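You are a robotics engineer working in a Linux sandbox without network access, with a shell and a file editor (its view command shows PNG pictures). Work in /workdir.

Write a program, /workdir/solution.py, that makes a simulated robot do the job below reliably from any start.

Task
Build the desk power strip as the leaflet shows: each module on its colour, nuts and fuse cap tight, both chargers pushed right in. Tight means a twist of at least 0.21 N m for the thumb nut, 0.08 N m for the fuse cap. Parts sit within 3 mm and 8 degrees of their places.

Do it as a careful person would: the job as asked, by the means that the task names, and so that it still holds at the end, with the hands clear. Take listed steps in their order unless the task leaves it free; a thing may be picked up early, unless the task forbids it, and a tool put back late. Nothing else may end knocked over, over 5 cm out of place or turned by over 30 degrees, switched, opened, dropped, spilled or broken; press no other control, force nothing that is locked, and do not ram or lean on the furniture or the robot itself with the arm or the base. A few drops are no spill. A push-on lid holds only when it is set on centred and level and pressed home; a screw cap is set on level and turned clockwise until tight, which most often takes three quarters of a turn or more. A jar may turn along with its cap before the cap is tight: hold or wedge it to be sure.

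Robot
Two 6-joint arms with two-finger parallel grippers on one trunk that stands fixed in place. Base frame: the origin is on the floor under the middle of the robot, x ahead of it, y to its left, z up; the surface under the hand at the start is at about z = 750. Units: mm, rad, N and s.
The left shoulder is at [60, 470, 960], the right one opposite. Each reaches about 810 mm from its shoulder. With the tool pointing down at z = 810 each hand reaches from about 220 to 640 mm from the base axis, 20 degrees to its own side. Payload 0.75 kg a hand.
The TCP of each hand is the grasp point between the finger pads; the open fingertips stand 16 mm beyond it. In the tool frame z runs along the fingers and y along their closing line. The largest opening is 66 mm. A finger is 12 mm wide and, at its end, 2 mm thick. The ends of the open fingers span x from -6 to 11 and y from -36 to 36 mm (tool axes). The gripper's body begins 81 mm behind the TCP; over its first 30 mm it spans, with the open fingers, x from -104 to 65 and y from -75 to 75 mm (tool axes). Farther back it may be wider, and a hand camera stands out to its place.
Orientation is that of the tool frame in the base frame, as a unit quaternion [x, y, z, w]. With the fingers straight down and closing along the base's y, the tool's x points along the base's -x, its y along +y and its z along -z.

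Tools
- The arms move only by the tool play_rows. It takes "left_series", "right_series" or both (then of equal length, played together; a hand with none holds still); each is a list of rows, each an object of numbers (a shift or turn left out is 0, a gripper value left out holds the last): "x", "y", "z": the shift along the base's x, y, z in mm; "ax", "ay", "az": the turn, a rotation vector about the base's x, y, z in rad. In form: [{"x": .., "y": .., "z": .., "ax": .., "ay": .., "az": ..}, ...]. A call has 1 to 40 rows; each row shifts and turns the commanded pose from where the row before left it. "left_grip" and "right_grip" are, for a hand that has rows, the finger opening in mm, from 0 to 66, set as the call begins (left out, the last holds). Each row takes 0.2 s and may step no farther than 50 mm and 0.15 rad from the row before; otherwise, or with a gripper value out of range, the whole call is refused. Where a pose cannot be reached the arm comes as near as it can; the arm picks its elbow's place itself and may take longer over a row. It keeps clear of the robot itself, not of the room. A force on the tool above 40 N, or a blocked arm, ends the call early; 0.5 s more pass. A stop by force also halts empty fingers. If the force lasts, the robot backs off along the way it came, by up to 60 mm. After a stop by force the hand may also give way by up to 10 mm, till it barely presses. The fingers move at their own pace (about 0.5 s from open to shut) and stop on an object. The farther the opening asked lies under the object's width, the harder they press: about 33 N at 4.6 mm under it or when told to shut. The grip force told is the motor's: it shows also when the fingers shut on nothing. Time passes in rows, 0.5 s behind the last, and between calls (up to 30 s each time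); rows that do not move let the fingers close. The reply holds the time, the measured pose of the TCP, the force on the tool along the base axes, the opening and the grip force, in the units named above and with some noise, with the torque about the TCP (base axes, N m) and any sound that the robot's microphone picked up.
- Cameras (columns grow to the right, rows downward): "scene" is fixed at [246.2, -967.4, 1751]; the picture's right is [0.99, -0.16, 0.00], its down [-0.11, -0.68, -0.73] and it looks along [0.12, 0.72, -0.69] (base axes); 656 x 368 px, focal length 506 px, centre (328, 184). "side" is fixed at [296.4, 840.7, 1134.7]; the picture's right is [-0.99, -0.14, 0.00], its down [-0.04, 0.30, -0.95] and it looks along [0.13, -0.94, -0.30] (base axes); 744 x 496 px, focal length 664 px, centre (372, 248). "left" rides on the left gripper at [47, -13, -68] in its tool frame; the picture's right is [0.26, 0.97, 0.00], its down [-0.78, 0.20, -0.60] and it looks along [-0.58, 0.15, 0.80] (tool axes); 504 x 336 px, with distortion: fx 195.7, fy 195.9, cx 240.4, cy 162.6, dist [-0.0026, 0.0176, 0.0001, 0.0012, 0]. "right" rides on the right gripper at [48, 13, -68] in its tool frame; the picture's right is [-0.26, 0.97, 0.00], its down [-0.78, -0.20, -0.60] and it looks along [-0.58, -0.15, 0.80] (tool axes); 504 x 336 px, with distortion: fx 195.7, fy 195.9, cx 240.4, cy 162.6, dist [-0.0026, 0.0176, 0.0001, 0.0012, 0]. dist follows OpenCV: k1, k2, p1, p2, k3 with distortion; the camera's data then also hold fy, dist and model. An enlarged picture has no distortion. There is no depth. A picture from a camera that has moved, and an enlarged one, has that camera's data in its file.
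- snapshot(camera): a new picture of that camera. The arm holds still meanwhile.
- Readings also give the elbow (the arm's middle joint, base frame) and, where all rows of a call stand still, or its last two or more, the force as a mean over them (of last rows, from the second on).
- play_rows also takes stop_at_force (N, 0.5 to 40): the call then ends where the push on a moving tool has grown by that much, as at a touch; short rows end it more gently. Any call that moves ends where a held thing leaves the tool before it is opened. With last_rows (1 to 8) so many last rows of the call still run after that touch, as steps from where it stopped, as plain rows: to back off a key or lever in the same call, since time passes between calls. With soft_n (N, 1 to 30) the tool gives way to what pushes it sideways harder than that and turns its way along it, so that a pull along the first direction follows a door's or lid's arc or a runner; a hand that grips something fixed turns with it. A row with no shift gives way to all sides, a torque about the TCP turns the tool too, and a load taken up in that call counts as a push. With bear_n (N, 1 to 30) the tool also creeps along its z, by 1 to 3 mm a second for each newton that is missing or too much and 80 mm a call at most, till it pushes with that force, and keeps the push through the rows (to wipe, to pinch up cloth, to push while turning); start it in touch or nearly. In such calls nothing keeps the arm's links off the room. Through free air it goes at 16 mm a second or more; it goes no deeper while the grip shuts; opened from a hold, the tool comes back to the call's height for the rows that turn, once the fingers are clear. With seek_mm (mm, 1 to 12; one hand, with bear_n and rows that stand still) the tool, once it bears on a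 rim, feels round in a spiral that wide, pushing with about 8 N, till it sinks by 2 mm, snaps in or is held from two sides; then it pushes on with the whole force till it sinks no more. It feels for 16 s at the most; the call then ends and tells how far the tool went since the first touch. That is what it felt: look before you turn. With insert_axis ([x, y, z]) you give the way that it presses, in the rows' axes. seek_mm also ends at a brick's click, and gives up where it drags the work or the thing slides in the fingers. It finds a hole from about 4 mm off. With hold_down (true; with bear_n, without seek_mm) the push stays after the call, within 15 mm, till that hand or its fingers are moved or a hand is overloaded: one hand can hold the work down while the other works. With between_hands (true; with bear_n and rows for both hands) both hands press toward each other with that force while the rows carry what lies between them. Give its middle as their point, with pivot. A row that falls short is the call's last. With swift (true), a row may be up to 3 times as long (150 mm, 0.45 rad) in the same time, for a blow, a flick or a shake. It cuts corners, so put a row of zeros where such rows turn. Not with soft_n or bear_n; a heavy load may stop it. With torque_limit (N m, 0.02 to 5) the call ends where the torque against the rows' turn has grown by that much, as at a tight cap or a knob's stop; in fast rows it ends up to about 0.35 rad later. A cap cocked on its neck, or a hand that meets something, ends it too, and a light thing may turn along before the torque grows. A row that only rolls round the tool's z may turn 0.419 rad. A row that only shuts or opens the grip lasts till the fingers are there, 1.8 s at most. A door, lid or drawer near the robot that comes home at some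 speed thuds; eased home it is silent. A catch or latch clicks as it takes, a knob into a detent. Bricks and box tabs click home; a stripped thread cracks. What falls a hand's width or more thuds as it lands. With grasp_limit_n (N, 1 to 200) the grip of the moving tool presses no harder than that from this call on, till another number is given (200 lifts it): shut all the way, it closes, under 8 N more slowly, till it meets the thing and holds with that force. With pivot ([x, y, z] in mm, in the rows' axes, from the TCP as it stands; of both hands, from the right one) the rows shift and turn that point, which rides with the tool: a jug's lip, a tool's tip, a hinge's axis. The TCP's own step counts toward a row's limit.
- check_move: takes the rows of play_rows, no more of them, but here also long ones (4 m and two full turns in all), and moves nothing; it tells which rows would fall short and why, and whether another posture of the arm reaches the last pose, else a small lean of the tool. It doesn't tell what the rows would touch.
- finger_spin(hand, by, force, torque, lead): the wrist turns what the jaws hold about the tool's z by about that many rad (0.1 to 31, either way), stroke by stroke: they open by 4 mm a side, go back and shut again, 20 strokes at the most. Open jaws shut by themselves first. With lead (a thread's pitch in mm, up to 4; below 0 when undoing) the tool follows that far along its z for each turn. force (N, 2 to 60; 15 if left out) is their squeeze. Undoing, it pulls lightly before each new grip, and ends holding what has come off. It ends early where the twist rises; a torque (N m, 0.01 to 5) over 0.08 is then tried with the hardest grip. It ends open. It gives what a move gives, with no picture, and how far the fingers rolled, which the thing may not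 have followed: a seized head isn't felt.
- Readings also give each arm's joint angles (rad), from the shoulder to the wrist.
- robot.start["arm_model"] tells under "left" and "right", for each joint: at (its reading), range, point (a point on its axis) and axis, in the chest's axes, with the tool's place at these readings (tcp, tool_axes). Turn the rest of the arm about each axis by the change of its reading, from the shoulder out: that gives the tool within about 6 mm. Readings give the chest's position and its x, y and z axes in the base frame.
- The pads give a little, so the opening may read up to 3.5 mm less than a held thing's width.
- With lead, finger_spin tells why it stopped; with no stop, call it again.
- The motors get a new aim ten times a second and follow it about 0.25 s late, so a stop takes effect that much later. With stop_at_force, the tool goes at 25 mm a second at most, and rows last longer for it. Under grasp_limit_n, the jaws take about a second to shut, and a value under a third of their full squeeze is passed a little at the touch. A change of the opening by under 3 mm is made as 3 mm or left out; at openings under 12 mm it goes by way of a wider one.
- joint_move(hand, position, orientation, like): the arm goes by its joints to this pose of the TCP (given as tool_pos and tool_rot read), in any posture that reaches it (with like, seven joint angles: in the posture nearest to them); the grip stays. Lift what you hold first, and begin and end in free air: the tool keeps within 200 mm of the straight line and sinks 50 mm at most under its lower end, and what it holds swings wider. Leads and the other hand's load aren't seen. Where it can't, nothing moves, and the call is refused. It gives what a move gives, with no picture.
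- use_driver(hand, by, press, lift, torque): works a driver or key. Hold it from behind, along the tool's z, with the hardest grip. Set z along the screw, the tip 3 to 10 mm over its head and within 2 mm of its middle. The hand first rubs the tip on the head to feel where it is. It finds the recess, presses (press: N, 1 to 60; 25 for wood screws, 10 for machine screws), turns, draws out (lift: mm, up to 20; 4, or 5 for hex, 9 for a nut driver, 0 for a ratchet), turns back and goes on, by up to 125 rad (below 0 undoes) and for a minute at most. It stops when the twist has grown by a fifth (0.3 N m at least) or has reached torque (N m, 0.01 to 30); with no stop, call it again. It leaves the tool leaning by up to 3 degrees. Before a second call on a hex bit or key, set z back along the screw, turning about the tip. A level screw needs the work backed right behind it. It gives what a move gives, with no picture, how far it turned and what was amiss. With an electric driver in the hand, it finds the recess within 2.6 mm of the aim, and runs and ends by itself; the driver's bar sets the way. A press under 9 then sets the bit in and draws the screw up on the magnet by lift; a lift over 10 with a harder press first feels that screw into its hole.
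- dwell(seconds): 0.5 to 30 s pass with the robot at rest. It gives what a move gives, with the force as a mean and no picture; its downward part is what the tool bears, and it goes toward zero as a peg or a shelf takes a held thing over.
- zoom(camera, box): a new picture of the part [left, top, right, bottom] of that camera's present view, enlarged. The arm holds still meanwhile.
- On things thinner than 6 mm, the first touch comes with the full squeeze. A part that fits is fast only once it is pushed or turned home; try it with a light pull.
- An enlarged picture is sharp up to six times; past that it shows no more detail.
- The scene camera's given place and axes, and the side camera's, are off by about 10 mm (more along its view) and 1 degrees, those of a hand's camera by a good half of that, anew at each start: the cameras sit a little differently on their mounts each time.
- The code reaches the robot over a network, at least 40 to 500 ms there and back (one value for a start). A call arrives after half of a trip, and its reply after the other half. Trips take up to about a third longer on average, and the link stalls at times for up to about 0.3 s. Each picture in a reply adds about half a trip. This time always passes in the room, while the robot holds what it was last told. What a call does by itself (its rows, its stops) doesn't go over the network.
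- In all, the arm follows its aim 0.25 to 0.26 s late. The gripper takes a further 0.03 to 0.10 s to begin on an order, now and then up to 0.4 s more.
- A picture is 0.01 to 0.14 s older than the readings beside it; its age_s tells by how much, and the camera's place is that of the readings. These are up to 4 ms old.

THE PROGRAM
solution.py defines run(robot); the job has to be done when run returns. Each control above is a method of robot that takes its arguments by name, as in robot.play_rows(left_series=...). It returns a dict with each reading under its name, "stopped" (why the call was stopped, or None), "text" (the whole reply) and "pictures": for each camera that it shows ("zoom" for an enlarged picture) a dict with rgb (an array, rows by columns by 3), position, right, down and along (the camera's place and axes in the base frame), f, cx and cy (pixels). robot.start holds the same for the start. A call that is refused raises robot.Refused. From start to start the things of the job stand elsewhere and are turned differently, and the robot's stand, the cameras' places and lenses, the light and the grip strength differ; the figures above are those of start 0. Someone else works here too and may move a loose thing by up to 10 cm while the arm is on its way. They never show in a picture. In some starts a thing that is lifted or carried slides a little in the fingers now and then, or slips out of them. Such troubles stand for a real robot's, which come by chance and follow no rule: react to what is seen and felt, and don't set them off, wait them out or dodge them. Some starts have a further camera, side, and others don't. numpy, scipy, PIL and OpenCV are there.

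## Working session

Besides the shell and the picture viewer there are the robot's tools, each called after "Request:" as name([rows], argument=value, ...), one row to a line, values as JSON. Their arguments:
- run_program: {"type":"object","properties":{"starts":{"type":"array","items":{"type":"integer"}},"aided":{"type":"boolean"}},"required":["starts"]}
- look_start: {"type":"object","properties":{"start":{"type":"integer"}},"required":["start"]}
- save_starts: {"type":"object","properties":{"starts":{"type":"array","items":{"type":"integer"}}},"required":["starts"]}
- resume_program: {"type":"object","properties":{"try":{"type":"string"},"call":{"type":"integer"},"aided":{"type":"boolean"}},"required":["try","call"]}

Start 0 reads:
time_s: 0.0
left_tool_pos: [354.8, 220.9, 1029.5]
left_tool_rot: [0.001, 1.0, 0.006, -0.005]
left_ft_force: [-0.6, -0.3, 1.6]
left_wrist_torque: [0.02, 0.03, 0.01]
left_opening: 65.9
left_grip_force: 0.1
left_joint angles: [0.702, 0.103, 0.0, 1.545, -0.002, 1.511, 0.7]
left_elbow: [129.0, 412.0, 1252.0]
right_tool_pos: [282.6, -55.8, 1045.5]
right_tool_rot: [-0.001, 1.0, -0.007, -0.004]
right_ft_force: [0.7, 0.4, 0.4]
right_wrist_torque: [-0.07, 0.02, 0.01]
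right_opening: 65.9
right_grip_force: 0.1
right_joint angles: [1.079, 0.415, 0.0, 1.038, 0.0, 1.703, 1.075]
right_elbow: [143.0, -315.1, 1210.0]
chest position: [-0.1, 0.0, 960.0]
chest axes: [[1.0, -0.0002, 0.0], [0.0002, 1.0, 0.0], [0.0, 0.0, 1.0]]
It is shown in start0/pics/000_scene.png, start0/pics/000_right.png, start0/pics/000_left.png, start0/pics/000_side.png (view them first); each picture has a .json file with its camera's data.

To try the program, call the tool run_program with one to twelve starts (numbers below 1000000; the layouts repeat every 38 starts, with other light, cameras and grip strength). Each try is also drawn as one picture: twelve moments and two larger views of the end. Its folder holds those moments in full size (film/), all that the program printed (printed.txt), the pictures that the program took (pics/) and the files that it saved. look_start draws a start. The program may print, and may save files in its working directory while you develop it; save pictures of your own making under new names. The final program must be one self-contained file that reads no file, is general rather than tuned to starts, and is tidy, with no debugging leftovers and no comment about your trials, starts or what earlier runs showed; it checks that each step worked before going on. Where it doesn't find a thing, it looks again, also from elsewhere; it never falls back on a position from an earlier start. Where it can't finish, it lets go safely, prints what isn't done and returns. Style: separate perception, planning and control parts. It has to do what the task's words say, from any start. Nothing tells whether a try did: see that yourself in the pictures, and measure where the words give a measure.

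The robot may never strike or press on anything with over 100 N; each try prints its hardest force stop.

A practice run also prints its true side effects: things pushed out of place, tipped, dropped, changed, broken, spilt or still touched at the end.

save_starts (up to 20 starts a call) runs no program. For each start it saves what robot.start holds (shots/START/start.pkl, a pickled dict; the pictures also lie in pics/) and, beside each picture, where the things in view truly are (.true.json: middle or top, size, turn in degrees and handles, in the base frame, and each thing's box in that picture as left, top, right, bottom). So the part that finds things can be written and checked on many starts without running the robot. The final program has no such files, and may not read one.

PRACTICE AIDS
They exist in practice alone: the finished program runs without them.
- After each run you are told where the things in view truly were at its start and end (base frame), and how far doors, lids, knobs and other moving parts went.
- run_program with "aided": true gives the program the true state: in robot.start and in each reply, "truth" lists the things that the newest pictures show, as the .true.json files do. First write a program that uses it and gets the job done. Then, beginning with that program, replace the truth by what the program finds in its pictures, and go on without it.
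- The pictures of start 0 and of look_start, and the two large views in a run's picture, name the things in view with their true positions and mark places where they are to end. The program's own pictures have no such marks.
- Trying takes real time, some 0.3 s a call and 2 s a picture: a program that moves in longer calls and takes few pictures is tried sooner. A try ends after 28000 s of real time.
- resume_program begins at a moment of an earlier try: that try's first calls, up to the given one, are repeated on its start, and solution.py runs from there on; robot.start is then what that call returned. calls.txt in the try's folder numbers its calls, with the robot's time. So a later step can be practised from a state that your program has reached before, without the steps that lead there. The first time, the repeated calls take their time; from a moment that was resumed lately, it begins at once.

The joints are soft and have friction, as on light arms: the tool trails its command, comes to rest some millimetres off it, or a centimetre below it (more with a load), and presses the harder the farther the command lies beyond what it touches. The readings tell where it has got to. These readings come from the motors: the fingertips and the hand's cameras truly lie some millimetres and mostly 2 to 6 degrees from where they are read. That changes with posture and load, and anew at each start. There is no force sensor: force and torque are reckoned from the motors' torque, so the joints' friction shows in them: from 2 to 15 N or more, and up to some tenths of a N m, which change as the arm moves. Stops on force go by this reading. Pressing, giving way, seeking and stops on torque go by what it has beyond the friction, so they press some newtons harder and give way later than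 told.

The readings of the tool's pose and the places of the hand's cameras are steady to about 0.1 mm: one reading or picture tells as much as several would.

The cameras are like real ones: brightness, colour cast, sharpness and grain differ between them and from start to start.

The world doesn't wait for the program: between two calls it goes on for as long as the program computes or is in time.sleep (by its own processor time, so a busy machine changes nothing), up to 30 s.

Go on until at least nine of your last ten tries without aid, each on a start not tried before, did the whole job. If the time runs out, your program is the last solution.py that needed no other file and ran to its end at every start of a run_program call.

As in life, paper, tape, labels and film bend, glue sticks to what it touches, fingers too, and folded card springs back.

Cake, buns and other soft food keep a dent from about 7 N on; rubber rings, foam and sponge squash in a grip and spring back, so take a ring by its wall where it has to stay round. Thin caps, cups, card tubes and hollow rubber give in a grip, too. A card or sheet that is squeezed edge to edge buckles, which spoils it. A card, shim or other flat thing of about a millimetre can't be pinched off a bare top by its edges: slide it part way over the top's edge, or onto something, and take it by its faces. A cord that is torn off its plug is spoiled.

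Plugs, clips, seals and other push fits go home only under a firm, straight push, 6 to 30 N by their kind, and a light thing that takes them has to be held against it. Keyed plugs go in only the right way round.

```bash
cd /workdir; ls -laR . | head -60; for f in start0/pics/*.json; do echo $f; cat $f; echo; done; nproc; free -g; python3 -V; pip list 2>/dev/null
```

```text
.:
total 16
drwxr-xr-x  4 agent agent 4096 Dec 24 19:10 .
drwxr-xr-x 22 root  root  4096 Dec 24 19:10 ..
drwxr-xr-x  2 agent agent 4096 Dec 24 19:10 pics
drwxr-xr-x  3 agent agent 4096 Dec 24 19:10 start0

./pics:
total 8
drwxr-xr-x 2 agent agent 4096 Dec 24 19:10 .
drwxr-xr-x 4 agent agent 4096 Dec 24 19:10 ..

./start0:
total 12
drwxr-xr-x 3 agent agent 4096 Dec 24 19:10 .
drwxr-xr-x 4 agent agent 4096 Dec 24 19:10 ..
drwxr-xr-x 2 agent agent 4096 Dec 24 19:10 pics

./start0/pics:
total 1392
drwxr-xr-x 2 agent agent   4096 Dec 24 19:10 .
drwxr-xr-x 3 agent agent   4096 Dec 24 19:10 ..
-rw-r--r-- 1 agent agent    271 Jan  1  1970 000_left.json
-rw-r--r-- 1 agent agent 227325 Jan  1  1970 000_left.png
-rw-r--r-- 1 agent agent    274 Jan  1  1970 000_right.json
-rw-r--r-- 1 agent agent 264611 Jan  1  1970 000_right.png
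-rw-r--r-- 1 agent agent    197 Jan  1  1970 000_scene.json
-rw-r--r-- 1 agent agent 418953 Jan  1  1970 000_scene.png
-rw-r--r-- 1 agent agent    195 Jan  1  1970 000_side.json
-rw-r--r-- 1 agent agent 482597 Jan  1  1970 000_side.png
start0/pics/000_left.json
{"position": [307.7, 206.7, 1098.0], "right": [-0.2542, 0.967, 0.015], "down": [0.783, 0.1966, 0.5901], "along": [0.5677, 0.1618, -0.8071], "f": 195.7, "cx": 240.4, "cy": 162.6, "fy": 195.9, "dist": [-0.0026, 0.0176, 0.0001, 0.0012, 0], "model": "radial", "age_s": 0.045}
start0/pics/000_right.json
{"position": [235.6, -42.0, 1113.7], "right": [0.2531, 0.9673, -0.0157], "down": [0.78, -0.1945, 0.5949], "along": [0.5723, -0.1629, -0.8037], "f": 195.7, "cx": 240.4, "cy": 162.6, "fy": 195.9, "dist": [-0.0026, 0.0176, 0.0001, 0.0012, 0], "model": "radial", "age_s": 0.043}
start0/pics/000_scene.json
{"position": [246.2, -967.4, 1751.0], "right": [0.9866, -0.1631, 0.0], "down": [-0.1122, -0.6789, -0.7256], "along": [0.1183, 0.7159, -0.6881], "f": 505.5, "cx": 328.0, "cy": 184.0, "age_s": 0.026}
start0/pics/000_side.json
{"position": [296.4, 840.7, 1134.7], "right": [-0.99, -0.1409, 0.0], "down": [-0.0428, 0.3007, -0.9528], "along": [0.1342, -0.9433, -0.3037], "f": 664.4, "cx": 372.0, "cy": 248.0, "age_s": 0.044}
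2
               total        used        free      shared  buff/cache   available
Mem:               3           0           3           0           0           3
Swap:              0           0           0
Python 3.13.15
```

View /workdir/start0/pics/000_scene.png

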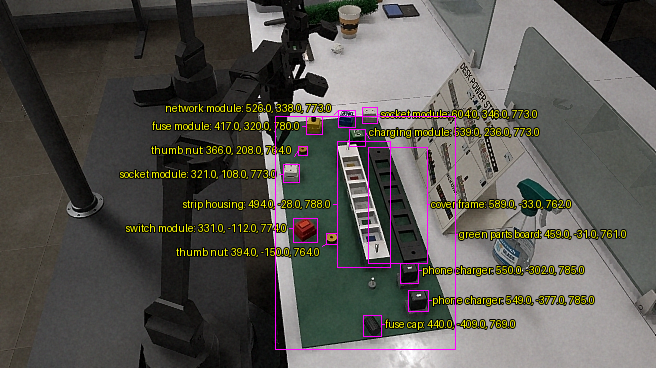

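View /workdir/start0/pics/000_right.png

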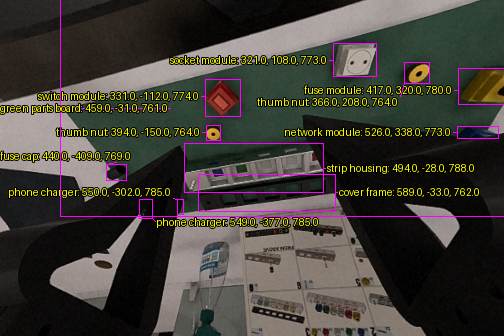

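View /workdir/start0/pics/000_left.png

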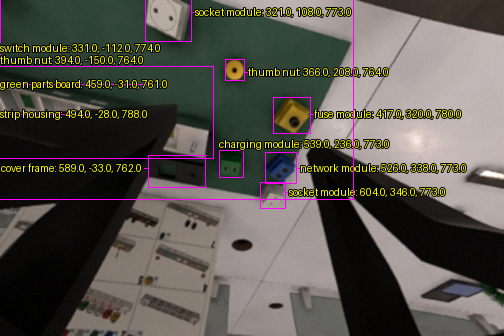

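View /workdir/start0/pics/000_side.png

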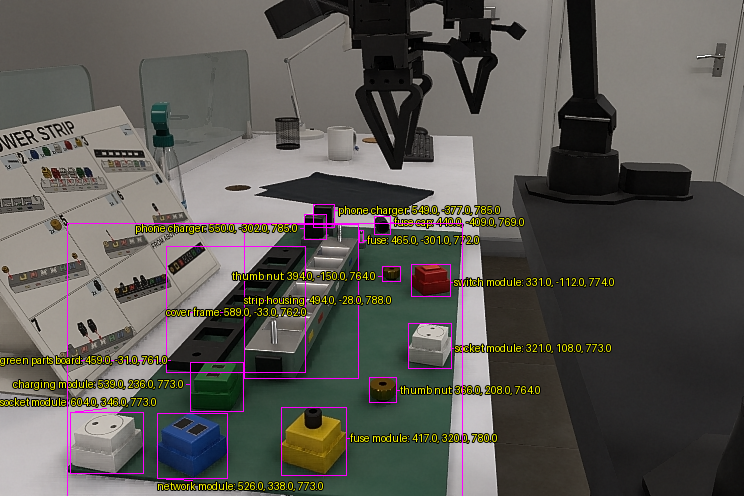

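Request:
save_starts(starts=[0,1,2,3,4,5,6,7,8,9,10,11,12,13,14,15,16,17,18,19])

```text
shots/0: start.pkl, pics/000_scene.true.json, pics/000_right.true.json, pics/000_left.true.json, pics/000_side.true.json
shots/1: start.pkl, pics/000_scene.true.json, pics/000_right.true.json, pics/000_left.true.json, pics/000_side.true.json
shots/2: start.pkl, pics/000_scene.true.json, pics/000_right.true.json, pics/000_left.true.json, pics/000_side.true.json
shots/3: start.pkl, pics/000_scene.true.json, pics/000_right.true.json, pics/000_left.true.json, pics/000_side.true.json
shots/4: start.pkl, pics/000_scene.true.json, pics/000_right.true.json, pics/000_left.true.json, pics/000_side.true.json
shots/5: start.pkl, pics/000_scene.true.json, pics/000_right.true.json, pics/000_left.true.json, pics/000_side.true.json
shots/6: start.pkl, pics/000_scene.true.json, pics/000_right.true.json, pics/000_left.true.json, pics/000_side.true.json
shots/7: start.pkl, pics/000_scene.true.json, pics/000_right.true.json, pics/000_left.true.json, pics/000_side.true.json
shots/8: start.pkl, pics/000_scene.true.json, pics/000_right.true.json, pics/000_left.true.json, pics/000_side.true.json
shots/9: start.pkl, pics/000_scene.true.json, pics/000_right.true.json, pics/000_left.true.json, pics/000_side.true.json
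shots/10: start.pkl, pics/000_scene.true.json, pics/000_right.true.json, pics/000_left.true.json, pics/000_side.true.json
shots/11: start.pkl, pics/000_scene.true.json, pics/000_right.true.json, pics/000_left.true.json, pics/000_side.true.json
shots/12: start.pkl, pics/000_scene.true.json, pics/000_right.true.json, pics/000_left.true.json, pics/000_side.true.json
shots/13: start.pkl, pics/000_scene.true.json, pics/000_right.true.json, pics/000_left.true.json, pics/000_side.true.json
shots/14: start.pkl, pics/000_scene.true.json, pics/000_right.true.json, pics/000_left.true.json, pics/000_side.true.json
shots/15: start.pkl, pics/000_scene.true.json, pics/000_right.true.json, pics/000_left.true.json, pics/000_side.true.json
shots/16: start.pkl, pics/000_scene.true.json, pics/000_right.true.json, pics/000_left.true.json, pics/000_side.true.json
shots/17: start.pkl, pics/000_scene.true.json, pics/000_right.true.json, pics/000_left.true.json, pics/000_side.true.json
shots/18: start.pkl, pics/000_scene.true.json, pics/000_right.true.json, pics/000_left.true.json, pics/000_side.true.json
shots/19: start.pkl, pics/000_scene.true.json, pics/000_right.true.json, pics/000_left.true.json, pics/000_side.true.json
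```

```bash
cd /workdir; python3 -c "
import numpy, scipy, cv2, PIL
print(numpy.__version__, scipy.__version__, cv2.__version__, PIL.__version__)
try:
    import matplotlib; print(matplotlib.__version__)
except Exception as e: print(e)
"; ls shots/0 shots/0/*; which gcc g++ cc; df -h /workdir
```

```text
2.3.5 1.16.1 4.12.0 12.3.0
No module named 'matplotlib'
shots/0/start.pkl

shots/0:
pics
start.pkl

shots/0/pics:
000_left.json
000_left.png
000_left.true.json
000_right.json
000_right.png
000_right.true.json
000_scene.json
000_scene.png
000_scene.true.json
000_side.json
000_side.png
000_side.true.json
Filesystem      Size  Used Avail Use% Mounted on
/dev/vda        252G  1.4G   80G   2% /which: no gcc in (/usr/local/sbin:/usr/local/bin:/usr/sbin:/usr/bin:/sbin:/bin)
which: no g++ in (/usr/local/sbin:/usr/local/bin:/usr/sbin:/usr/bin:/sbin:/bin)
which: no cc in (/usr/local/sbin:/usr/local/bin:/usr/sbin:/usr/bin:/sbin:/bin)
```

```bash
cd /workdir; cat shots/0/pics/000_scene.true.json; echo; python3 -c "
import pickle
s=pickle.load(open('shots/0/start.pkl','rb'))
for k,v in s.items():
    if k=='pictures':
        for c,p in v.items(): print(c,{a:(b if a!='rgb' else b.shape) for a,b in p.items()})
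    else: print(k,repr(v))
"
```

```text
{"time_s": 0.0, "things": [{"name": "strip housing", "centre": [494.0, -28.0, 788.0], "size": [437.0, 58.0, 64.0], "yaw": -91.0, "tilt": 0, "foot_top_z": [756.0, 820.0], "box": [337, 141, 390, 267]}, {"name": "fuse module", "centre": [417.0, 320.0, 780.0], "size": [42.0, 45.0, 48.0], "yaw": -107.0, "tilt": 0, "foot_top_z": [756.0, 804.0], "box": [306, 116, 322, 134]}, {"name": "switch module", "centre": [331.0, -112.0, 774.0], "size": [42.0, 45.0, 37.0], "yaw": 119.0, "tilt": 0, "foot_top_z": [756.0, 793.0], "box": [293, 218, 317, 242]}, {"name": "socket module", "centre": [604.0, 346.0, 773.0], "size": [42.0, 45.0, 34.0], "yaw": -97.0, "tilt": 0, "foot_top_z": [756.0, 790.0], "box": [362, 107, 377, 123]}, {"name": "socket module", "centre": [321.0, 108.0, 773.0], "size": [42.0, 45.0, 34.0], "yaw": 169.0, "tilt": 0, "foot_top_z": [756.0, 790.0], "box": [283, 164, 299, 182]}, {"name": "charging module", "centre": [539.0, 236.0, 773.0], "size": [42.0, 45.0, 34.0], "yaw": -177.0, "tilt": 0, "foot_top_z": [756.0, 790.0], "box": [349, 129, 365, 146]}, {"name": "network module", "centre": [526.0, 338.0, 773.0], "size": [42.0, 45.0, 34.0], "yaw": -114.0, "tilt": 0, "foot_top_z": [756.0, 790.0], "box": [338, 110, 355, 127]}, {"name": "cover frame", "centre": [589.0, -33.0, 762.0], "size": [430.0, 58.0, 12.0], "yaw": -91.0, "tilt": 0, "foot_top_z": [756.0, 768.0], "box": [368, 147, 427, 263]}, {"name": "fuse", "centre": [465.0, -301.0, 772.0], "size": [6.0, 6.0, 32.0], "yaw": -91.0, "tilt": 0, "foot_top_z": [756.0, 788.0]}, {"name": "thumb nut", "centre": [366.0, 208.0, 764.0], "size": [28.0, 28.0, 17.0], "yaw": 77.0, "tilt": 0, "foot_top_z": [756.0, 773.0], "box": [298, 146, 307, 155]}, {"name": "phone charger", "centre": [550.0, -302.0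, 785.0], "size": [26.0, 36.0, 54.0], "yaw": -91.0, "tilt": 0, "foot_top_z": [758.0, 812.0], "box": [400, 263, 418, 283]}, {"name": "thumb nut", "centre": [394.0, -150.0, 764.0], "size": [28.0, 28.0, 17.0], "yaw": 79.0, "tilt": 0, "foot_top_z": [756.0, 773.0], "box": [326, 233, 337, 244]}, {"name": "phone charger", "centre": [549.0, -377.0, 785.0], "size": [26.0, 36.0, 54.0], "yaw": -91.0, "tilt": 0, "foot_top_z": [758.0, 812.0], "box": [408, 290, 428, 311]}, {"name": "fuse cap", "centre": [440.0, -409.0, 769.0], "size": [26.0, 26.0, 36.0], "yaw": -70.0, "tilt": 90, "foot_top_z": [756.0, 782.0], "box": [363, 315, 381, 336]}, {"name": "green parts board", "centre": [459.0, -31.0, 761.0], "size": [800.0, 340.0, 22.0], "yaw": -91.0, "tilt": 0, "foot_top_z": [750.0, 772.0], "box": [275, 116, 455, 349]}]}
stopped None
text 'time_s: 0.0\nleft_tool_pos: [354.8, 220.9, 1029.5]\nleft_tool_rot: [0.001, 1.0, 0.006, -0.005]\nleft_ft_force: [-0.6, -0.3, 1.6]\nleft_wrist_torque: [0.02, 0.03, 0.01]\nleft_opening: 65.9\nleft_grip_force: 0.1\nleft_joint angles: [0.702, 0.103, 0.0, 1.545, -0.002, 1.511, 0.7]\nleft_elbow: [129.0, 412.0, 1252.0]\nright_tool_pos: [282.6, -55.8, 1045.5]\nright_tool_rot: [-0.001, 1.0, -0.007, -0.004]\nright_ft_force: [0.7, 0.4, 0.4]\nright_wrist_torque: [-0.07, 0.02, 0.01]\nright_opening: 65.9\nright_grip_force: 0.1\nright_joint angles: [1.079, 0.415, 0.0, 1.038, 0.0, 1.703, 1.075]\nright_elbow: [143.0, -315.1, 1210.0]\nchest position: [-0.1, 0.0, 960.0]\nchest axes: [[1.0, -0.0002, 0.0], [0.0002, 1.0, 0.0], [0.0, 0.0, 1.0]]'
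time_s 0.0
left_tool_pos [354.8, 220.9, 1029.5]
left_tool_rot [0.001, 1.0, 0.006, -0.005]
left_ft_force [-0.6, -0.3, 1.6]
left_wrist_torque [0.02, 0.03, 0.01]
left_opening 65.9
left_grip_force 0.1
left_joint angles [0.702, 0.103, 0.0, 1.545, -0.002, 1.511, 0.7]
left_elbow [129.0, 412.0, 1252.0]
right_tool_pos [282.6, -55.8, 1045.5]
right_tool_rot [-0.001, 1.0, -0.007, -0.004]
right_ft_force [0.7, 0.4, 0.4]
right_wrist_torque [-0.07, 0.02, 0.01]
right_opening 65.9
right_grip_force 0.1
right_joint angles [1.079, 0.415, 0.0, 1.038, 0.0, 1.703, 1.075]
right_elbow [143.0, -315.1, 1210.0]
chest position [-0.1, 0.0, 960.0]
chest axes [[1.0, -0.0002, 0.0], [0.0002, 1.0, 0.0], [0.0, 0.0, 1.0]]
scene {'position': array([ 246.2, -967.4, 1751. ]), 'right': array([ 0.9866, -0.1631,  0.    ]), 'down': array([-0.1122, -0.6789, -0.7256]), 'along': array([ 0.1183,  0.7159, -0.6881]), 'f': 505.5, 'cx': 328.0, 'cy': 184.0, 'age_s': 0.026, 'rgb': (368, 656, 3)}
right {'position': array([ 235.6,  -42. , 1113.7]), 'right': array([ 0.2531,  0.9673, -0.0157]), 'down': array([ 0.78  , -0.1945,  0.5949]), 'along': array([ 0.5723, -0.1629, -0.8037]), 'f': 195.7, 'cx': 240.4, 'cy': 162.6, 'fy': 195.9, 'dist': array([-0.0026,  0.0176,  0.0001,  0.0012,  0.    ]), 'model': 'radial', 'age_s': 0.043, 'rgb': (336, 504, 3)}
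left {'position': array([ 307.7,  206.7, 1098. ]), 'right': array([-0.2542,  0.967 ,  0.015 ]), 'down': array([0.783 , 0.1966, 0.5901]), 'along': array([ 0.5677,  0.1618, -0.8071]), 'f': 195.7, 'cx': 240.4, 'cy': 162.6, 'fy': 195.9, 'dist': array([-0.0026,  0.0176,  0.0001,  0.0012,  0.    ]), 'model': 'radial', 'age_s': 0.045, 'rgb': (336, 504, 3)}
side {'position': array([ 296.4,  840.7, 1134.7]), 'right': array([-0.99  , -0.1409,  0.    ]), 'down': array([-0.0428,  0.3007, -0.9528]), 'along': array([ 0.1342, -0.9433, -0.3037]), 'f': 664.4, 'cx': 372.0, 'cy': 248.0, 'age_s': 0.044, 'rgb': (496, 744, 3)}
arm_model {'left': {'at': [0.70232, 0.1035, 0.0, 1.54392, -0.0014, 1.51111, 0.69935], 'range': [[-3.05433, 3.05433], [-1.81514, 1.22173], [0.0, 0.0], [0.03491, 3.10669], [-3.05433, 3.05433], [-1.8326, 2.19911], [-3.05433, 3.05433]], 'point': [[60.0, 470.0, -48.0], [60.0, 470.0, 0.0], [60.0, 470.0, 0.0], [128.9, 411.7, 292.2], [281.1, 282.9, 276.9], [357.2, 218.5, 269.3], [356.0, 219.7, 164.5]], 'axis': [[0.0, 0.0, -1.0], [0.646, 0.7633, 0.0], [0.0, 0.0, 0.0], [0.646, 0.7633, 0.0], [-0.7611, 0.6441, 0.0765], [0.6461, 0.7633, 0.0014], [0.0121, -0.012, 0.9999]], 'slides': [False, False, False, False, False, False, False], 'tcp': [354.9, 220.9, 69.6], 'tool_axes': [[-0.9999, 0.0023, 0.0113], [0.0024, 0.9999, 0.012], [-0.0113, 0.012, -0.9999]]}, 'right': {'at': [1.07792, 0.41574, 0.0, 1.03812, -0.0007, 1.70396, 1.07477], 'range': [[-3.05433, 3.05433], [-1.81514, 1.22173], [0.0, 0.0], [0.03491, 3.10669], [-3.05433, 3.05433], [-1.8326, 2.19911], [-3.05433, 3.05433]], 'point': [[60.0, -470.0, -48.1], [60.0, -470.0, 0.0], [60.0, -470.0, 0.0], [143.1, -315.3, 250.4], [237.1, -140.3, 273.7], [284.1, -52.8, 285.4], [283.3, -54.3, 180.7]], 'axis': [[0.0, 0.0, 1.0], [-0.881, 0.4731,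 0.0], [0.0, 0.0, 0.0], [-0.881, 0.4731, 0.0], [0.4699, 0.875, 0.1166], [-0.881, 0.4732, -0.0007], [-0.0071, -0.0147, -0.9999]], 'slides': [False, False, False, False, False, False, False], 'tcp': [282.7, -55.7, 85.7], 'tool_axes': [[-1.0, -0.0022, 0.0063], [-0.0023, 0.9999, -0.0147], [-0.0063, -0.0147, -0.9999]]}}
```

Request:
save_starts(starts=[20,21,22,23,24,25,26,27,28,29,30,31,32,33,34,35,36,37])

```text
shots/20: start.pkl, pics/000_scene.true.json, pics/000_right.true.json, pics/000_left.true.json, pics/000_side.true.json
shots/21: start.pkl, pics/000_scene.true.json, pics/000_right.true.json, pics/000_left.true.json, pics/000_side.true.json
shots/22: start.pkl, pics/000_scene.true.json, pics/000_right.true.json, pics/000_left.true.json, pics/000_side.true.json
shots/23: start.pkl, pics/000_scene.true.json, pics/000_right.true.json, pics/000_left.true.json, pics/000_side.true.json
shots/24: start.pkl, pics/000_scene.true.json, pics/000_right.true.json, pics/000_left.true.json, pics/000_side.true.json
shots/25: start.pkl, pics/000_scene.true.json, pics/000_right.true.json, pics/000_left.true.json, pics/000_side.true.json
shots/26: start.pkl, pics/000_scene.true.json, pics/000_right.true.json, pics/000_left.true.json, pics/000_side.true.json
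shots/27: start.pkl, pics/000_scene.true.json, pics/000_right.true.json, pics/000_left.true.json, pics/000_side.true.json
shots/28: start.pkl, pics/000_scene.true.json, pics/000_right.true.json, pics/000_left.true.json, pics/000_side.true.json
shots/29: start.pkl, pics/000_scene.true.json, pics/000_right.true.json, pics/000_left.true.json, pics/000_side.true.json
shots/30: start.pkl, pics/000_scene.true.json, pics/000_right.true.json, pics/000_left.true.json, pics/000_side.true.json
shots/31: start.pkl, pics/000_scene.true.json, pics/000_right.true.json, pics/000_left.true.json, pics/000_side.true.json
shots/32: start.pkl, pics/000_scene.true.json, pics/000_right.true.json, pics/000_left.true.json, pics/000_side.true.json
shots/33: start.pkl, pics/000_scene.true.json, pics/000_right.true.json, pics/000_left.true.json, pics/000_side.true.json
shots/34: start.pkl, pics/000_scene.true.json, pics/000_right.true.json, pics/000_left.true.json, pics/000_side.true.json
shots/35: start.pkl, pics/000_scene.true.json, pics/000_right.true.json, pics/000_left.true.json, pics/000_side.true.json
shots/36: start.pkl, pics/000_scene.true.json, pics/000_right.true.json, pics/000_left.true.json, pics/000_side.true.json
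shots/37: start.pkl, pics/000_scene.true.json, pics/000_right.true.json, pics/000_left.true.json, pics/000_side.true.json
```

```bash
cd /workdir; mkdir -p dev; cat > dev/t1.py <<'E'
import pickle,json,numpy as np,cv2,glob
for s in range(38):
    st=pickle.load(open(f'shots/{s}/start.pkl','rb'))
    th={}
    best=[]
    for f in glob.glob(f'shots/{s}/pics/*.true.json'):
        t=json.load(open(f))['things']
        if len(t)>len(best): best=t
    print('---',s,list(st['pictures']),st['left_tool_pos'],st['right_tool_pos'],st['chest position'],st['arm_model']['left']['point'][1],st['arm_model']['right']['point'][1], st['pictures']['scene']['position'], st['pictures']['side']['position'] if 'side' in st['pictures'] else None)
    print('   ',' | '.join(f"{t['name'][:9]} {int(t['centre'][0])},{int(t['centre'][1])},{int(t['centre'][2])} y{int(t['yaw'])}"+(f" t{t['tilt']}" if t['tilt'] else '') for t in best))
ims=[]
for s in range(38):
    st=pickle.load(open(f'shots/{s}/start.pkl','rb'))
    im=st['pictures']['scene']['rgb'][:,:,::-1].copy()
    im=cv2.resize(im,(656,368)); cv2.putText(im,str(s),(5,25),0,0.9,(0,255,255),2)
    ims.append(im)
while len(ims)%12: ims.append(ims[0]*0)
for k in range(len(ims)//12):
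    cv2.imwrite(f'dev/scenes{k}.png',np.vstack([np.hstack(ims[k*12+r*3:k*12+r*3+3]) for r in range(4)]))
E
python3 dev/t1.py
```

```text
--- 0 ['scene', 'right', 'left', 'side'] [354.8, 220.9, 1029.5] [282.6, -55.8, 1045.5] [-0.1, 0.0, 960.0] [60.0, 470.0, 0.0] [60.0, -470.0, 0.0] [ 246.2 -967.4 1751. ] [ 296.4  840.7 1134.7]
    strip hou 494,-28,788 y-91 | fuse modu 417,320,780 y-107 | switch mo 331,-112,774 y119 | socket mo 604,346,773 y-97 | socket mo 321,108,773 y169 | charging  539,236,773 y-177 | network m 526,338,773 y-114 | cover fra 589,-33,762 y-91 | fuse 465,-301,772 y-91 | thumb nut 366,208,764 y77 | phone cha 550,-302,785 y-91 | thumb nut 394,-150,764 y79 | phone cha 549,-377,785 y-91 | fuse cap 440,-409,769 y-70 t90 | green par 459,-31,761 y-91
--- 1 ['scene', 'right', 'left', 'side'] [311.5, 279.5, 1094.4] [351.7, -23.8, 1014.8] [0.2, 0.1, 959.9] [60.0, 470.0, 0.0] [60.0, -470.0, 0.0] [ -28.4 -447.  1970.8] [   25.3 -1009.7  1385.3]
    strip hou 543,94,788 y-89 | fuse modu 514,360,780 y-93 | switch mo 410,64,774 y75 | socket mo 630,463,773 y-62 | socket mo 356,140,773 y40 | charging  599,361,773 y-89 | network m 489,459,773 y70 | cover fra 638,92,762 y-89 | fuse 522,-180,772 y-89 | thumb nut 437,320,764 y-110 | phone cha 607,-179,785 y-89 | thumb nut 341,-76,764 y135 | phone cha 610,-302,769 y-95 t90 | fuse cap 512,-267,769 y4 t90 | green par 508,90,761 y-89
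--- 2 ['scene', 'right', 'left', 'side'] [381.9, 166.3, 975.7] [316.7, -154.2, 1056.5] [-0.1, -0.1, 960.0] [60.0, 470.0, 0.0] [60.0, -470.0, 0.0] [ 362.8 -849.7 1411.9] [  77.6  700.4 1112.6]
    strip hou 449,-75,788 y-89 | fuse modu 437,188,780 y-14 | switch mo 293,-126,774 y-163 | socket mo 482,287,773 y-5 | socket mo 326,70,773 y-81 | charging  561,200,773 y-180 | network m 420,271,773 y-85 | cover fra 544,-77,762 y-89 | fuse 427,-349,772 y-89 | thumb nut 386,118,764 y-149 | phone cha 465,-364,769 y-23 t90 | thumb nut 314,-203,764 y175 | phone cha 516,-465,769 y-86 t90 | fuse cap 428,-503,763 y-93 t89 | green par 414,-79,761 y-89 | leaflet 740,-66,883 y-80
--- 3 ['scene', 'right', 'left', 'side'] [313.6, 162.3, 1059.6] [384.0, -161.8, 976.3] [0.1, 0.2, 960.0] [60.0, 470.0, 0.0] [60.0, -470.0, 0.0] [ -74.6 -863.8 1842.5] [  -7.2 1160.6 1144.5]
    strip hou 440,-57,788 y-90 | fuse modu 415,210,780 y-94 | switch mo 293,-176,774 y115 | socket mo 431,302,773 y-9 | socket mo 278,76,773 y142 | charging  537,252,773 y140 | network m 354,348,772 y-172 t12 | cover fra 535,-60,762 y-90 | fuse 415,-330,772 y-90 | thumb nut 254,142,764 y-46 | phone cha 500,-330,785 y-90 | thumb nut 228,-244,762 y-39 t49 | phone cha 462,-458,769 y-89 t90 | fuse cap 363,-394,769 y54 t90 | green par 405,-60,761 y-90 | leaflet 724,-36,883 y-96
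--- 4 ['scene', 'right', 'left', 'side'] [293.5, 197.5, 1102.5] [339.1, -96.3, 1037.0] [-0.2, -0.1, 960.1] [60.0, 470.0, 0.0] [60.0, -470.0, 0.0] [  54.8 -500.2 1658.5] [ 194.9 -885.5 1147. ]
    strip hou 438,-10,788 y-91 | fuse modu 377,265,780 y26 | switch mo 303,-58,774 y-73 | socket mo 519,345,773 y-152 | socket mo 265,67,773 y-101 | charging  468,276,773 y-88 | network m 433,393,772 y7 t13 | cover fra 533,-15,762 y-91 | fuse 409,-283,772 y-91 | thumb nut 300,201,764 y41 | phone cha 494,-285,785 y-91 | thumb nut 330,-197,764 y-91 | phone cha 468,-410,769 y-90 t90 | fuse cap 389,-351,769 y0 t90 | green par 403,-13,761 y-91 | leaflet 720,19,883 y-88
--- 5 ['scene', 'right', 'left', 'side'] [329.9, 123.7, 998.7] [326.9, -132.0, 1020.8] [0.2, -0.0, 960.1] [60.0, 470.0, 0.0] [60.0, -470.0, 0.0] [-550.7 -748.1 2213.7] [ 115.4  797.3 1153.9]
    strip hou 392,-76,788 y-90 | fuse modu 394,197,780 y-169 | switch mo 256,-160,774 y-39 | socket mo 486,295,773 y-123 | socket mo 328,-7,773 y6 | charging  534,227,772 y82 t15 | network m 391,279,773 y88 | cover fra 487,-80,762 y-90 | fuse 366,-349,772 y-90 | thumb nut 258,102,764 y151 | phone cha 451,-350,785 y-90 | thumb nut 252,-267,764 y-98 | phone cha 523,-447,769 y-14 t90 | fuse cap 413,-473,768 y141 t90 | green par 357,-79,761 y-90 | leaflet 692,-53,883 y-99
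--- 6 ['scene', 'right', 'left', 'side'] [356.8, 417.4, 1003.0] [394.1, -605.9, 964.7] [-0.1, -0.2, 960.1] [60.0, 470.0, 0.0] [60.0, -470.0, 0.0] [  52.8 -681.8 1703.4] [  53.   907.7 1175.8]Traceback (most recent call last):
  File "/workdir/dev/t1.py", line 10, in <module>
    print('   ',' | '.join(f"{t['name'][:9]} {int(t['centre'][0])},{int(t['centre'][1])},{int(t['centre'][2])} y{int(t['yaw'])}"+(f" t{t['tilt']}" if t['tilt'] else '') for t in best))
                ~~~~~~~~~~^^^^^^^^^^^^^^^^^^^^^^^^^^^^^^^^^^^^^^^^^^^^^^^^^^^^^^^^^^^^^^^^^^^^^^^^^^^^^^^^^^^^^^^^^^^^^^^^^^^^^^^^^^^^^^^^^^^^^^^^^^^^^^^^^^^^^^^^^^^^^^^^^^^^^^^^^^^^^
  File "/workdir/dev/t1.py", line 10, in <genexpr>
    print('   ',' | '.join(f"{t['name'][:9]} {int(t['centre'][0])},{int(t['centre'][1])},{int(t['centre'][2])} y{int(t['yaw'])}"+(f" t{t['tilt']}" if t['tilt'] else '') for t in best))
                                                                                                                     ~^^^^^^^
KeyError: 'yaw'
```

View /workdir/dev/scenes0.png

```text
The path /workdir/dev/scenes0.png does not exist. Please provide a valid path.
```

```bash
cd /workdir; cat > dev/t1.py <<'E'
import pickle,json,numpy as np,cv2,glob
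for s in range(6,38):
    st=pickle.load(open(f'shots/{s}/start.pkl','rb'))
    best=[]
    for f in glob.glob(f'shots/{s}/pics/*.true.json'):
        t=json.load(open(f))['things']
        if len(t)>len(best): best=t
    print('---',s,'side' in list(st['pictures']),end=' ')
    print(' | '.join(f"{t['name'][:4]+t['name'][5:6]} {int(t['centre'][0])},{int(t['centre'][1])},{int(t['centre'][2])} y{t.get('yaw')}".replace('.0','')+(f" t{t['tilt']}" if t.get('tilt') else '') for t in best if t['name'] not in('green parts board','cover frame')))
ims=[]
for s in range(38):
    st=pickle.load(open(f'shots/{s}/start.pkl','rb'))
    im=st['pictures']['scene']['rgb'][:,:,::-1].copy()
    im=cv2.resize(im,(656,368)); cv2.putText(im,str(s),(5,25),0,0.9,(0,255,255),2)
    ims.append(im)
while len(ims)%12: ims.append(ims[0]*0)
for k in range(len(ims)//12):
    cv2.imwrite(f'dev/scenes{k}.png',np.vstack([np.hstack(ims[k*12+r*3:k*12+r*3+3]) for r in range(4)]))
E
python3 dev/t1.py
```

```text
--- 6 True stri  485,84,788 y-89 | fusem 454,350,780 y-93 | swith 318,-27,774 y-24 | sockt 624,472,771 y-32 t9 | sockt 408,147,773 y156 | chari 539,352,773 y-89 | netwr 431,413,773 y95 | fuse 466,-190,772 y-89 | thum  344,323,764 y122 | phon  551,-188,785 y-89 | thum  320,-91,764 y-47 | phon  552,-263,785 y-89 | fusec 497,-307,769 y166 t90 | clot 571,-636,752 yNone
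--- 7 True stri  491,31,788 y-91 | fusem 443,324,780 y-169 | swith 328,3,774 y147 | sockt 648,363,771 y-11 t10 | sockt 394,91,773 y177 | chari 561,314,773 y34 | netwr 537,423,773 y77 | fuse 460,-242,772 y-91 | thum  343,214,764 y-97 | phon  545,-244,785 y-91 | thum  384,-122,764 y179 | phon  543,-319,785 y-91 | fusec 466,-299,769 y69 t90
--- 8 True stri  492,21,788 y-90 | fusem 442,305,780 y154 | swith 379,8,774 y3 | sockt 605,377,773 y23 | sockt 370,141,773 y148 | chari 594,277,773 y-132 | netwr 404,398,773 y12 | fuse 468,-252,772 y-90 | thum  315,207,764 y57 | phon  553,-252,785 y-90 | thum  316,-107,764 y-154 | phon  553,-327,785 y-90 | fusec 440,-352,769 y117 t90
--- 9 True stri  483,-97,788 y-91 | fusem 502,165,780 y-164 | swith 311,-197,774 y-58 | sockt 603,272,773 y-9 | sockt 382,-38,773 y61 | chari 601,156,773 y65 | netwr 432,204,773 y-78 | thum  324,67,764 y-135 | phon  540,-371,785 y-91 | thum  385,-245,764 y152 | phon  572,-480,769 y6 t90 | fusec 469,-490,769 y137 t90
--- 10 True stri  440,94,788 y-90 | fusem 424,374,780 y158 | swith 293,-1,774 y99 | sockt 531,484,773 y-18 | sockt 283,157,773 y-158 | chari 501,379,773 y-115 | netwr 367,500,771 y17 t11 | thum  322,257,764 y-133 | phon  500,-180,785 y-90 | thum  263,-80,764 y-123 | phon  476,-317,768 y-90 t95 | fusec 379,-309,769 y-168 t90 | spra  766,-186,884 y-71
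--- 11 True stri  540,27,788 y-91 | fusem 521,294,780 y-95 | swith 337,-70,774 y-26 | sockt 595,435,771 y25 t9 | sockt 458,89,773 y-113 | chari 648,282,773 y-24 | netwr 517,415,773 y-139 | fuse 508,-246,772 y-91 | thum  408,216,764 y-25 | phon  593,-248,785 y-91 | thum  440,-89,764 y-3 | phon  591,-323,785 y-91 | fusec 472,-313,769 y36 t90
--- 12 True stri  444,45,788 y-91 | fusem 436,319,780 y-45 | swith 256,-2,774 y-40 | sockt 493,408,773 y141 | sockt 248,130,773 y123 | chari 526,305,773 y43 | netwr 419,448,772 y-20 t12 | fuse 412,-228,772 y-91 | thum  263,203,764 y120 | phon  497,-230,785 y-91 | thum  384,-24,764 y-91 | phon  495,-305,785 y-91 | fusec 409,-320,769 y129 t90
--- 13 True stri  545,43,788 y-90 | fusem 496,370,780 y-79 | swith 352,-15,774 y-93 | sockt 669,388,773 y49 | sockt 397,132,773 y4 | chari 605,309,773 y-90 | netwr 558,445,772 y-66 t12 | fuse 521,-231,772 y-90 | thum  409,277,764 y-38 | phon  606,-231,785 y-90 | thum  397,-114,764 y-7 | phon  563,-377,766 y-90 t82 | fusec 499,-318,769 y110 t90
--- 14 True stri  544,51,788 y-89 | fusem 473,328,780 y-142 | swith 360,-70,774 y26 | sockt 672,352,773 y95 | sockt 379,146,773 y-91 | chari 548,327,773 y63 | netwr 518,416,773 y-98 | fuse 523,-223,772 y-89 | thum  443,266,764 y-69 | phon  608,-222,785 y-89 | thum  428,-101,764 y-141 | phon  617,-341,769 y-66 t90 | fusec 542,-303,769 y-61 t90
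--- 15 True stri  487,19,788 y-89 | fusem 459,286,780 y-93 | swith 323,-48,774 y96 | sockt 625,377,772 y-39 t11 | sockt 327,73,773 y-177 | chari 591,273,773 y89 | netwr 474,368,773 y-95 | fuse 464,-254,772 y-89 | thum  399,182,764 y-137 | phon  549,-254,785 y-89 | thum  375,-126,764 y166 | phon  533,-373,770 y-90 t96 | fusec 434,-366,769 y-164 t90
--- 16 True stri  579,106,788 y-89 | fusem 486,430,780 y-164 | swith 419,8,774 y70 | sockt 620,463,773 y48 | sockt 421,142,773 y-50 | chari 636,373,773 y-89 | netwr 551,452,773 y-85 | fuse 556,-168,772 y-89 | thum  428,349,764 y-123 | phon  643,-203,777 y90 t40 | thum  393,-82,764 y98 | phon  642,-243,785 y-90 | fusec 546,-276,769 y-168 t90
--- 17 True stri  428,-42,788 y-89 | fusem 399,224,780 y-93 | swith 268,-165,774 y35 | sockt 530,336,773 y132 | sockt 254,87,773 y-176 | chari 484,225,773 y-89 | netwr 342,314,773 y133 | fuse 406,-316,772 y-89 | thum  264,182,764 y-25 | phon  491,-313,786 y-89 t3 | thum  325,-232,764 y-89 | phon  497,-353,777 y92 t42 | fusec 410,-440,769 y-41 t90 | leafe 717,9,883 y-88
--- 18 True stri  482,-106,788 y-90 | fusem 455,161,780 y-94 | swith 403,-145,774 y7 | sockt 546,268,773 y158 | sockt 344,-55,773 y180 | chari 532,174,773 y107 | netwr 454,241,773 y-86 | fuse 459,-379,772 y-90 | thum  348,80,764 y-49 | phon  544,-379,785 y-90 | thum  353,-285,764 y-172 | phon  544,-454,785 y-90 | fusec 436,-440,769 y-148 t90
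--- 19 True stri  488,8,788 y-90 | fusem 406,270,780 y-39 | swith 324,-110,774 y44 | sockt 620,345,773 y103 | sockt 337,62,773 y-103 | chari 566,276,773 y-165 | netwr 431,360,773 y-78 | thum  306,216,764 y8 | phon  547,-265,785 y-89 | thum  308,-178,764 y-10 | phon  558,-303,780 y-89 t30 | fusec 424,-446,763 y121 t90
--- 20 True stri  495,41,788 y-90 | fusem 448,296,780 y-3 | swith 287,-53,774 y154 t13 | sockt 592,422,773 y-20 | sockt 419,118,773 y82 | chari 553,308,773 y-90 | netwr 502,443,772 y101 t14 | fuse 472,-233,772 y-90 | thum  304,219,764 y52 | phon  506,-207,769 y33 t90 | thum  349,-118,764 y118 | phon  529,-271,769 y10 t90 | fusec 430,-436,763 y-111 t90
--- 21 True stri  448,-4,788 y-90 | fusem 366,261,780 y-58 | swith 286,-103,774 y18 | sockt 539,357,773 y112 | sockt 266,84,773 y133 | chari 476,270,773 y164 | netwr 411,379,773 y36 | fuse 424,-278,772 y-90 | thum  319,156,764 y-106 | phon  509,-277,785 y-90 | thum  298,-187,764 y-92 | phon  558,-353,771 y0 t94 | fusec 489,-466,763 y112 t90 | leafe 716,28,883 y-91
--- 22 True stri  488,-5,788 y-89 | fusem 473,283,780 y-117 | swith 362,-36,774 y158 | sockt 548,370,773 y20 | sockt 384,116,773 y-167 | chari 550,294,773 y-29 | netwr 464,361,773 y100 | fuse 468,-279,772 y-89 | thum  311,138,764 y-18 | phon  507,-268,769 y32 t90 | thum  288,-142,764 y-75 | phon  513,-393,769 y-76 t90 | fusec 454,-378,769 y-141 t90
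--- 23 True stri  539,48,788 y-90 | fusem 501,322,780 y4 | swith 340,-65,774 y64 | sockt 576,436,773 y-21 | sockt 366,171,773 y31 | chari 652,327,773 y-169 | netwr 459,450,772 y138 t11 | fuse 515,-226,772 y-90 | thum  370,271,764 y82 | phon  600,-225,785 y-90 | thum  425,-100,764 y-30 | phon  575,-375,763 y58 t90 | fusec 473,-350,769 y68 t90
--- 24 True stri  490,43,788 y-90 | fusem 434,320,780 y-135 | swith 318,-63,774 y121 | sockt 541,453,771 y-134 t9 | sockt 292,138,773 y107 | chari 522,305,773 y-164 | netwr 444,396,773 y145 | fuse 465,-230,772 y-90 | thum  328,248,764 y65 | phon  550,-230,785 y-90 | thum  308,-146,764 y-131 | phon  538,-352,769 y-101 t90 | fusec 435,-339,769 y-90 t90
--- 25 True stri  529,-45,788 y-89 | fusem 474,233,780 y-64 | swith 431,-77,774 y126 | sockt 653,329,773 y-140 | sockt 378,7,773 y85 | chari 668,221,772 y84 t12 | netwr 575,255,773 y167 | thum  457,150,764 y57 | phon  594,-317,785 y-89 | thum  343,-190,764 y48 | phon  585,-432,769 y-70 t90 | fusec 488,-412,769 y-175 t90 | pape  630,761,766 y-90
--- 26 True stri  491,46,788 y-89 | fusem 511,304,780 y-73 | swith 319,-38,774 y138 | sockt 630,398,771 y176 t11 | sockt 315,141,773 y48 | chari 588,319,773 y177 | netwr 555,451,772 y-67 t12 | fuse 472,-228,772 y-89 | thum  372,260,764 y-127 | phon  557,-226,785 y-89 | thum  377,-121,764 y91 | phon  570,-347,769 y-100 t90 | fusec 486,-306,769 y83 t90
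--- 27 True stri  533,-104,788 y-91 | fusem 458,172,780 y163 | swith 365,-169,774 y5 | sockt 663,228,773 y-76 | sockt 402,-65,773 y-123 | chari 598,161,773 y-91 | netwr 514,243,773 y-87 | fuse 503,-377,772 y-91 | thum  362,47,764 y-31 | phon  588,-379,785 y-91 | thum  357,-253,764 y-180 | phon  544,-512,768 y-91 t99 | fusec 458,-483,769 y54 t90 | leafe 817,-92,883 y-89
--- 28 True stri  446,-116,788 y-90 | fusem 423,151,780 y-94 | swith 296,-154,774 y167 | sockt 491,275,773 y180 | sockt 250,-75,773 y15 | chari 508,150,773 y-90 | netwr 411,254,773 y-23 | fuse 419,-389,772 y-90 | thum  359,44,764 y60 | phon  504,-390,785 y-90 | thum  267,-252,764 y-74 | phon  505,-505,769 y-86 t90 | fusec 384,-478,769 y137 t90 | leafe 718,-24,883 y-92
--- 29 True stri  386,-19,788 y-91 | fusem 377,260,780 y-163 | swith 281,-68,774 y80 | sockt 538,348,772 y-46 t10 | sockt 268,119,773 y-152 | chari 505,254,773 y0 | netwr 370,328,773 y-87 | fuse 355,-291,772 y-91 | thum  327,179,764 y-26 | phon  440,-293,785 y-91 | thum  231,-199,764 y-55 | phon  438,-368,785 y-91 | fusec 353,-366,774 y-91 | leafe 672,56,883 y-88
--- 30 True stri  438,49,788 y-89 | fusem 380,327,780 y87 | swith 248,-78,774 y-109 | sockt 582,409,771 y126 t9 | sockt 367,92,773 y-63 | chari 476,353,773 y-130 | netwr 440,441,773 y-107 | fuse 416,-225,772 y-89 | thum  320,194,764 y159 | phon  501,-224,785 y-89 | thum  331,-116,764 y27 | phon  499,-347,769 y-79 t90 | fusec 425,-387,763 y-90 t89 | leafe 740,70,883 y-82
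--- 31 True stri  430,91,788 y-90 | fusem 358,358,780 y151 | swith 280,26,774 y-90 | sockt 459,386,773 y-65 | sockt 276,135,773 y165 | chari 548,351,773 y48 | netwr 360,437,773 y163 | fuse 405,-183,772 y-90 | thum  248,335,764 y-117 | phon  488,-219,783 y-26 t10 | thum  237,-58,764 y-45 | phon  454,-302,769 y-81 t90 | fusec 351,-267,769 y7 t90 | leafe 736,106,883 y-90
--- 32 True stri  527,-62,788 y-90 | fusem 504,205,780 y-94 | swith 395,-137,774 y174 | sockt 532,302,773 y90 | sockt 367,21,773 y-35 | chari 624,201,773 y80 | netwr 441,234,773 y179 | fuse 500,-335,772 y-90 | thum  405,148,764 y43 | phon  622,-382,769 y-20 t90 | thum  413,-215,764 y-17 | phon  580,-464,769 y-93 t90 | fusec 486,-431,769 y-108 t90
--- 33 True stri  486,-8,788 y-90 | fusem 439,265,780 y110 | swith 292,-67,774 y97 | sockt 529,380,773 y-178 | sockt 300,79,773 y7 | chari 548,258,773 y-90 | netwr 448,336,773 y-146 | fuse 458,-281,772 y-90 | thum  423,183,764 y-28 | phon  543,-282,785 y-90 | thum  308,-172,764 y-120 | phon  550,-430,767 y111 t99 | fusec 486,-394,769 y59 t89
--- 34 True stri  489,-102,788 y-88 | fusem 471,165,780 y24 | swith 294,-156,774 y-60 | sockt 557,293,773 y-178 | sockt 301,-23,773 y-80 | chari 560,155,773 y-168 | netwr 393,204,773 y98 | fuse 473,-376,772 y-88 | thum  358,58,764 y-3 | phon  558,-373,785 y-88 | thum  330,-251,764 y-109 | phon  517,-508,768 y-88 t98 | fusec 433,-464,769 y-76 t90
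--- 35 True stri  540,43,788 y-90 | fusem 491,347,780 y92 | swith 345,-20,774 y8 | sockt 627,448,772 y30 t10 | sockt 435,130,773 y-94 | chari 637,307,773 y-61 | netwr 470,434,773 y91 | fuse 515,-230,772 y-90 | thum  391,191,764 y-105 | phon  555,-216,769 y23 t90 | thum  416,-109,764 y-33 | phon  600,-305,785 y-90 | fusec 478,-341,769 y47 t90
--- 36 True stri  540,54,788 y-90 | fusem 532,359,780 y155 | swith 424,-57,774 y-154 | sockt 550,433,773 y-80 | sockt 402,148,773 y97 | chari 664,340,773 y-64 | netwr 459,416,773 y97 | fuse 516,-220,772 y-90 | thum  428,290,764 y132 | phon  601,-219,785 y-90 | thum  359,-125,764 y-78 | phon  578,-332,769 y-90 t90 | fusec 510,-409,763 y131 t90 | clot 621,-686,752 yNone
--- 37 True stri  489,-8,788 y-91 | fusem 469,259,780 y-95 | swith 395,-17,774 y179 | sockt 517,328,773 y126 | sockt 400,97,773 y-64 | chari 554,257,773 y-91 | netwr 442,346,773 y-162 | thum  346,179,764 y-110 | phon  544,-283,785 y-91 | thum  326,-140,764 y-126 | phon  482,-416,768 y-91 t99 | fusec 421,-372,769 y41 t90
```

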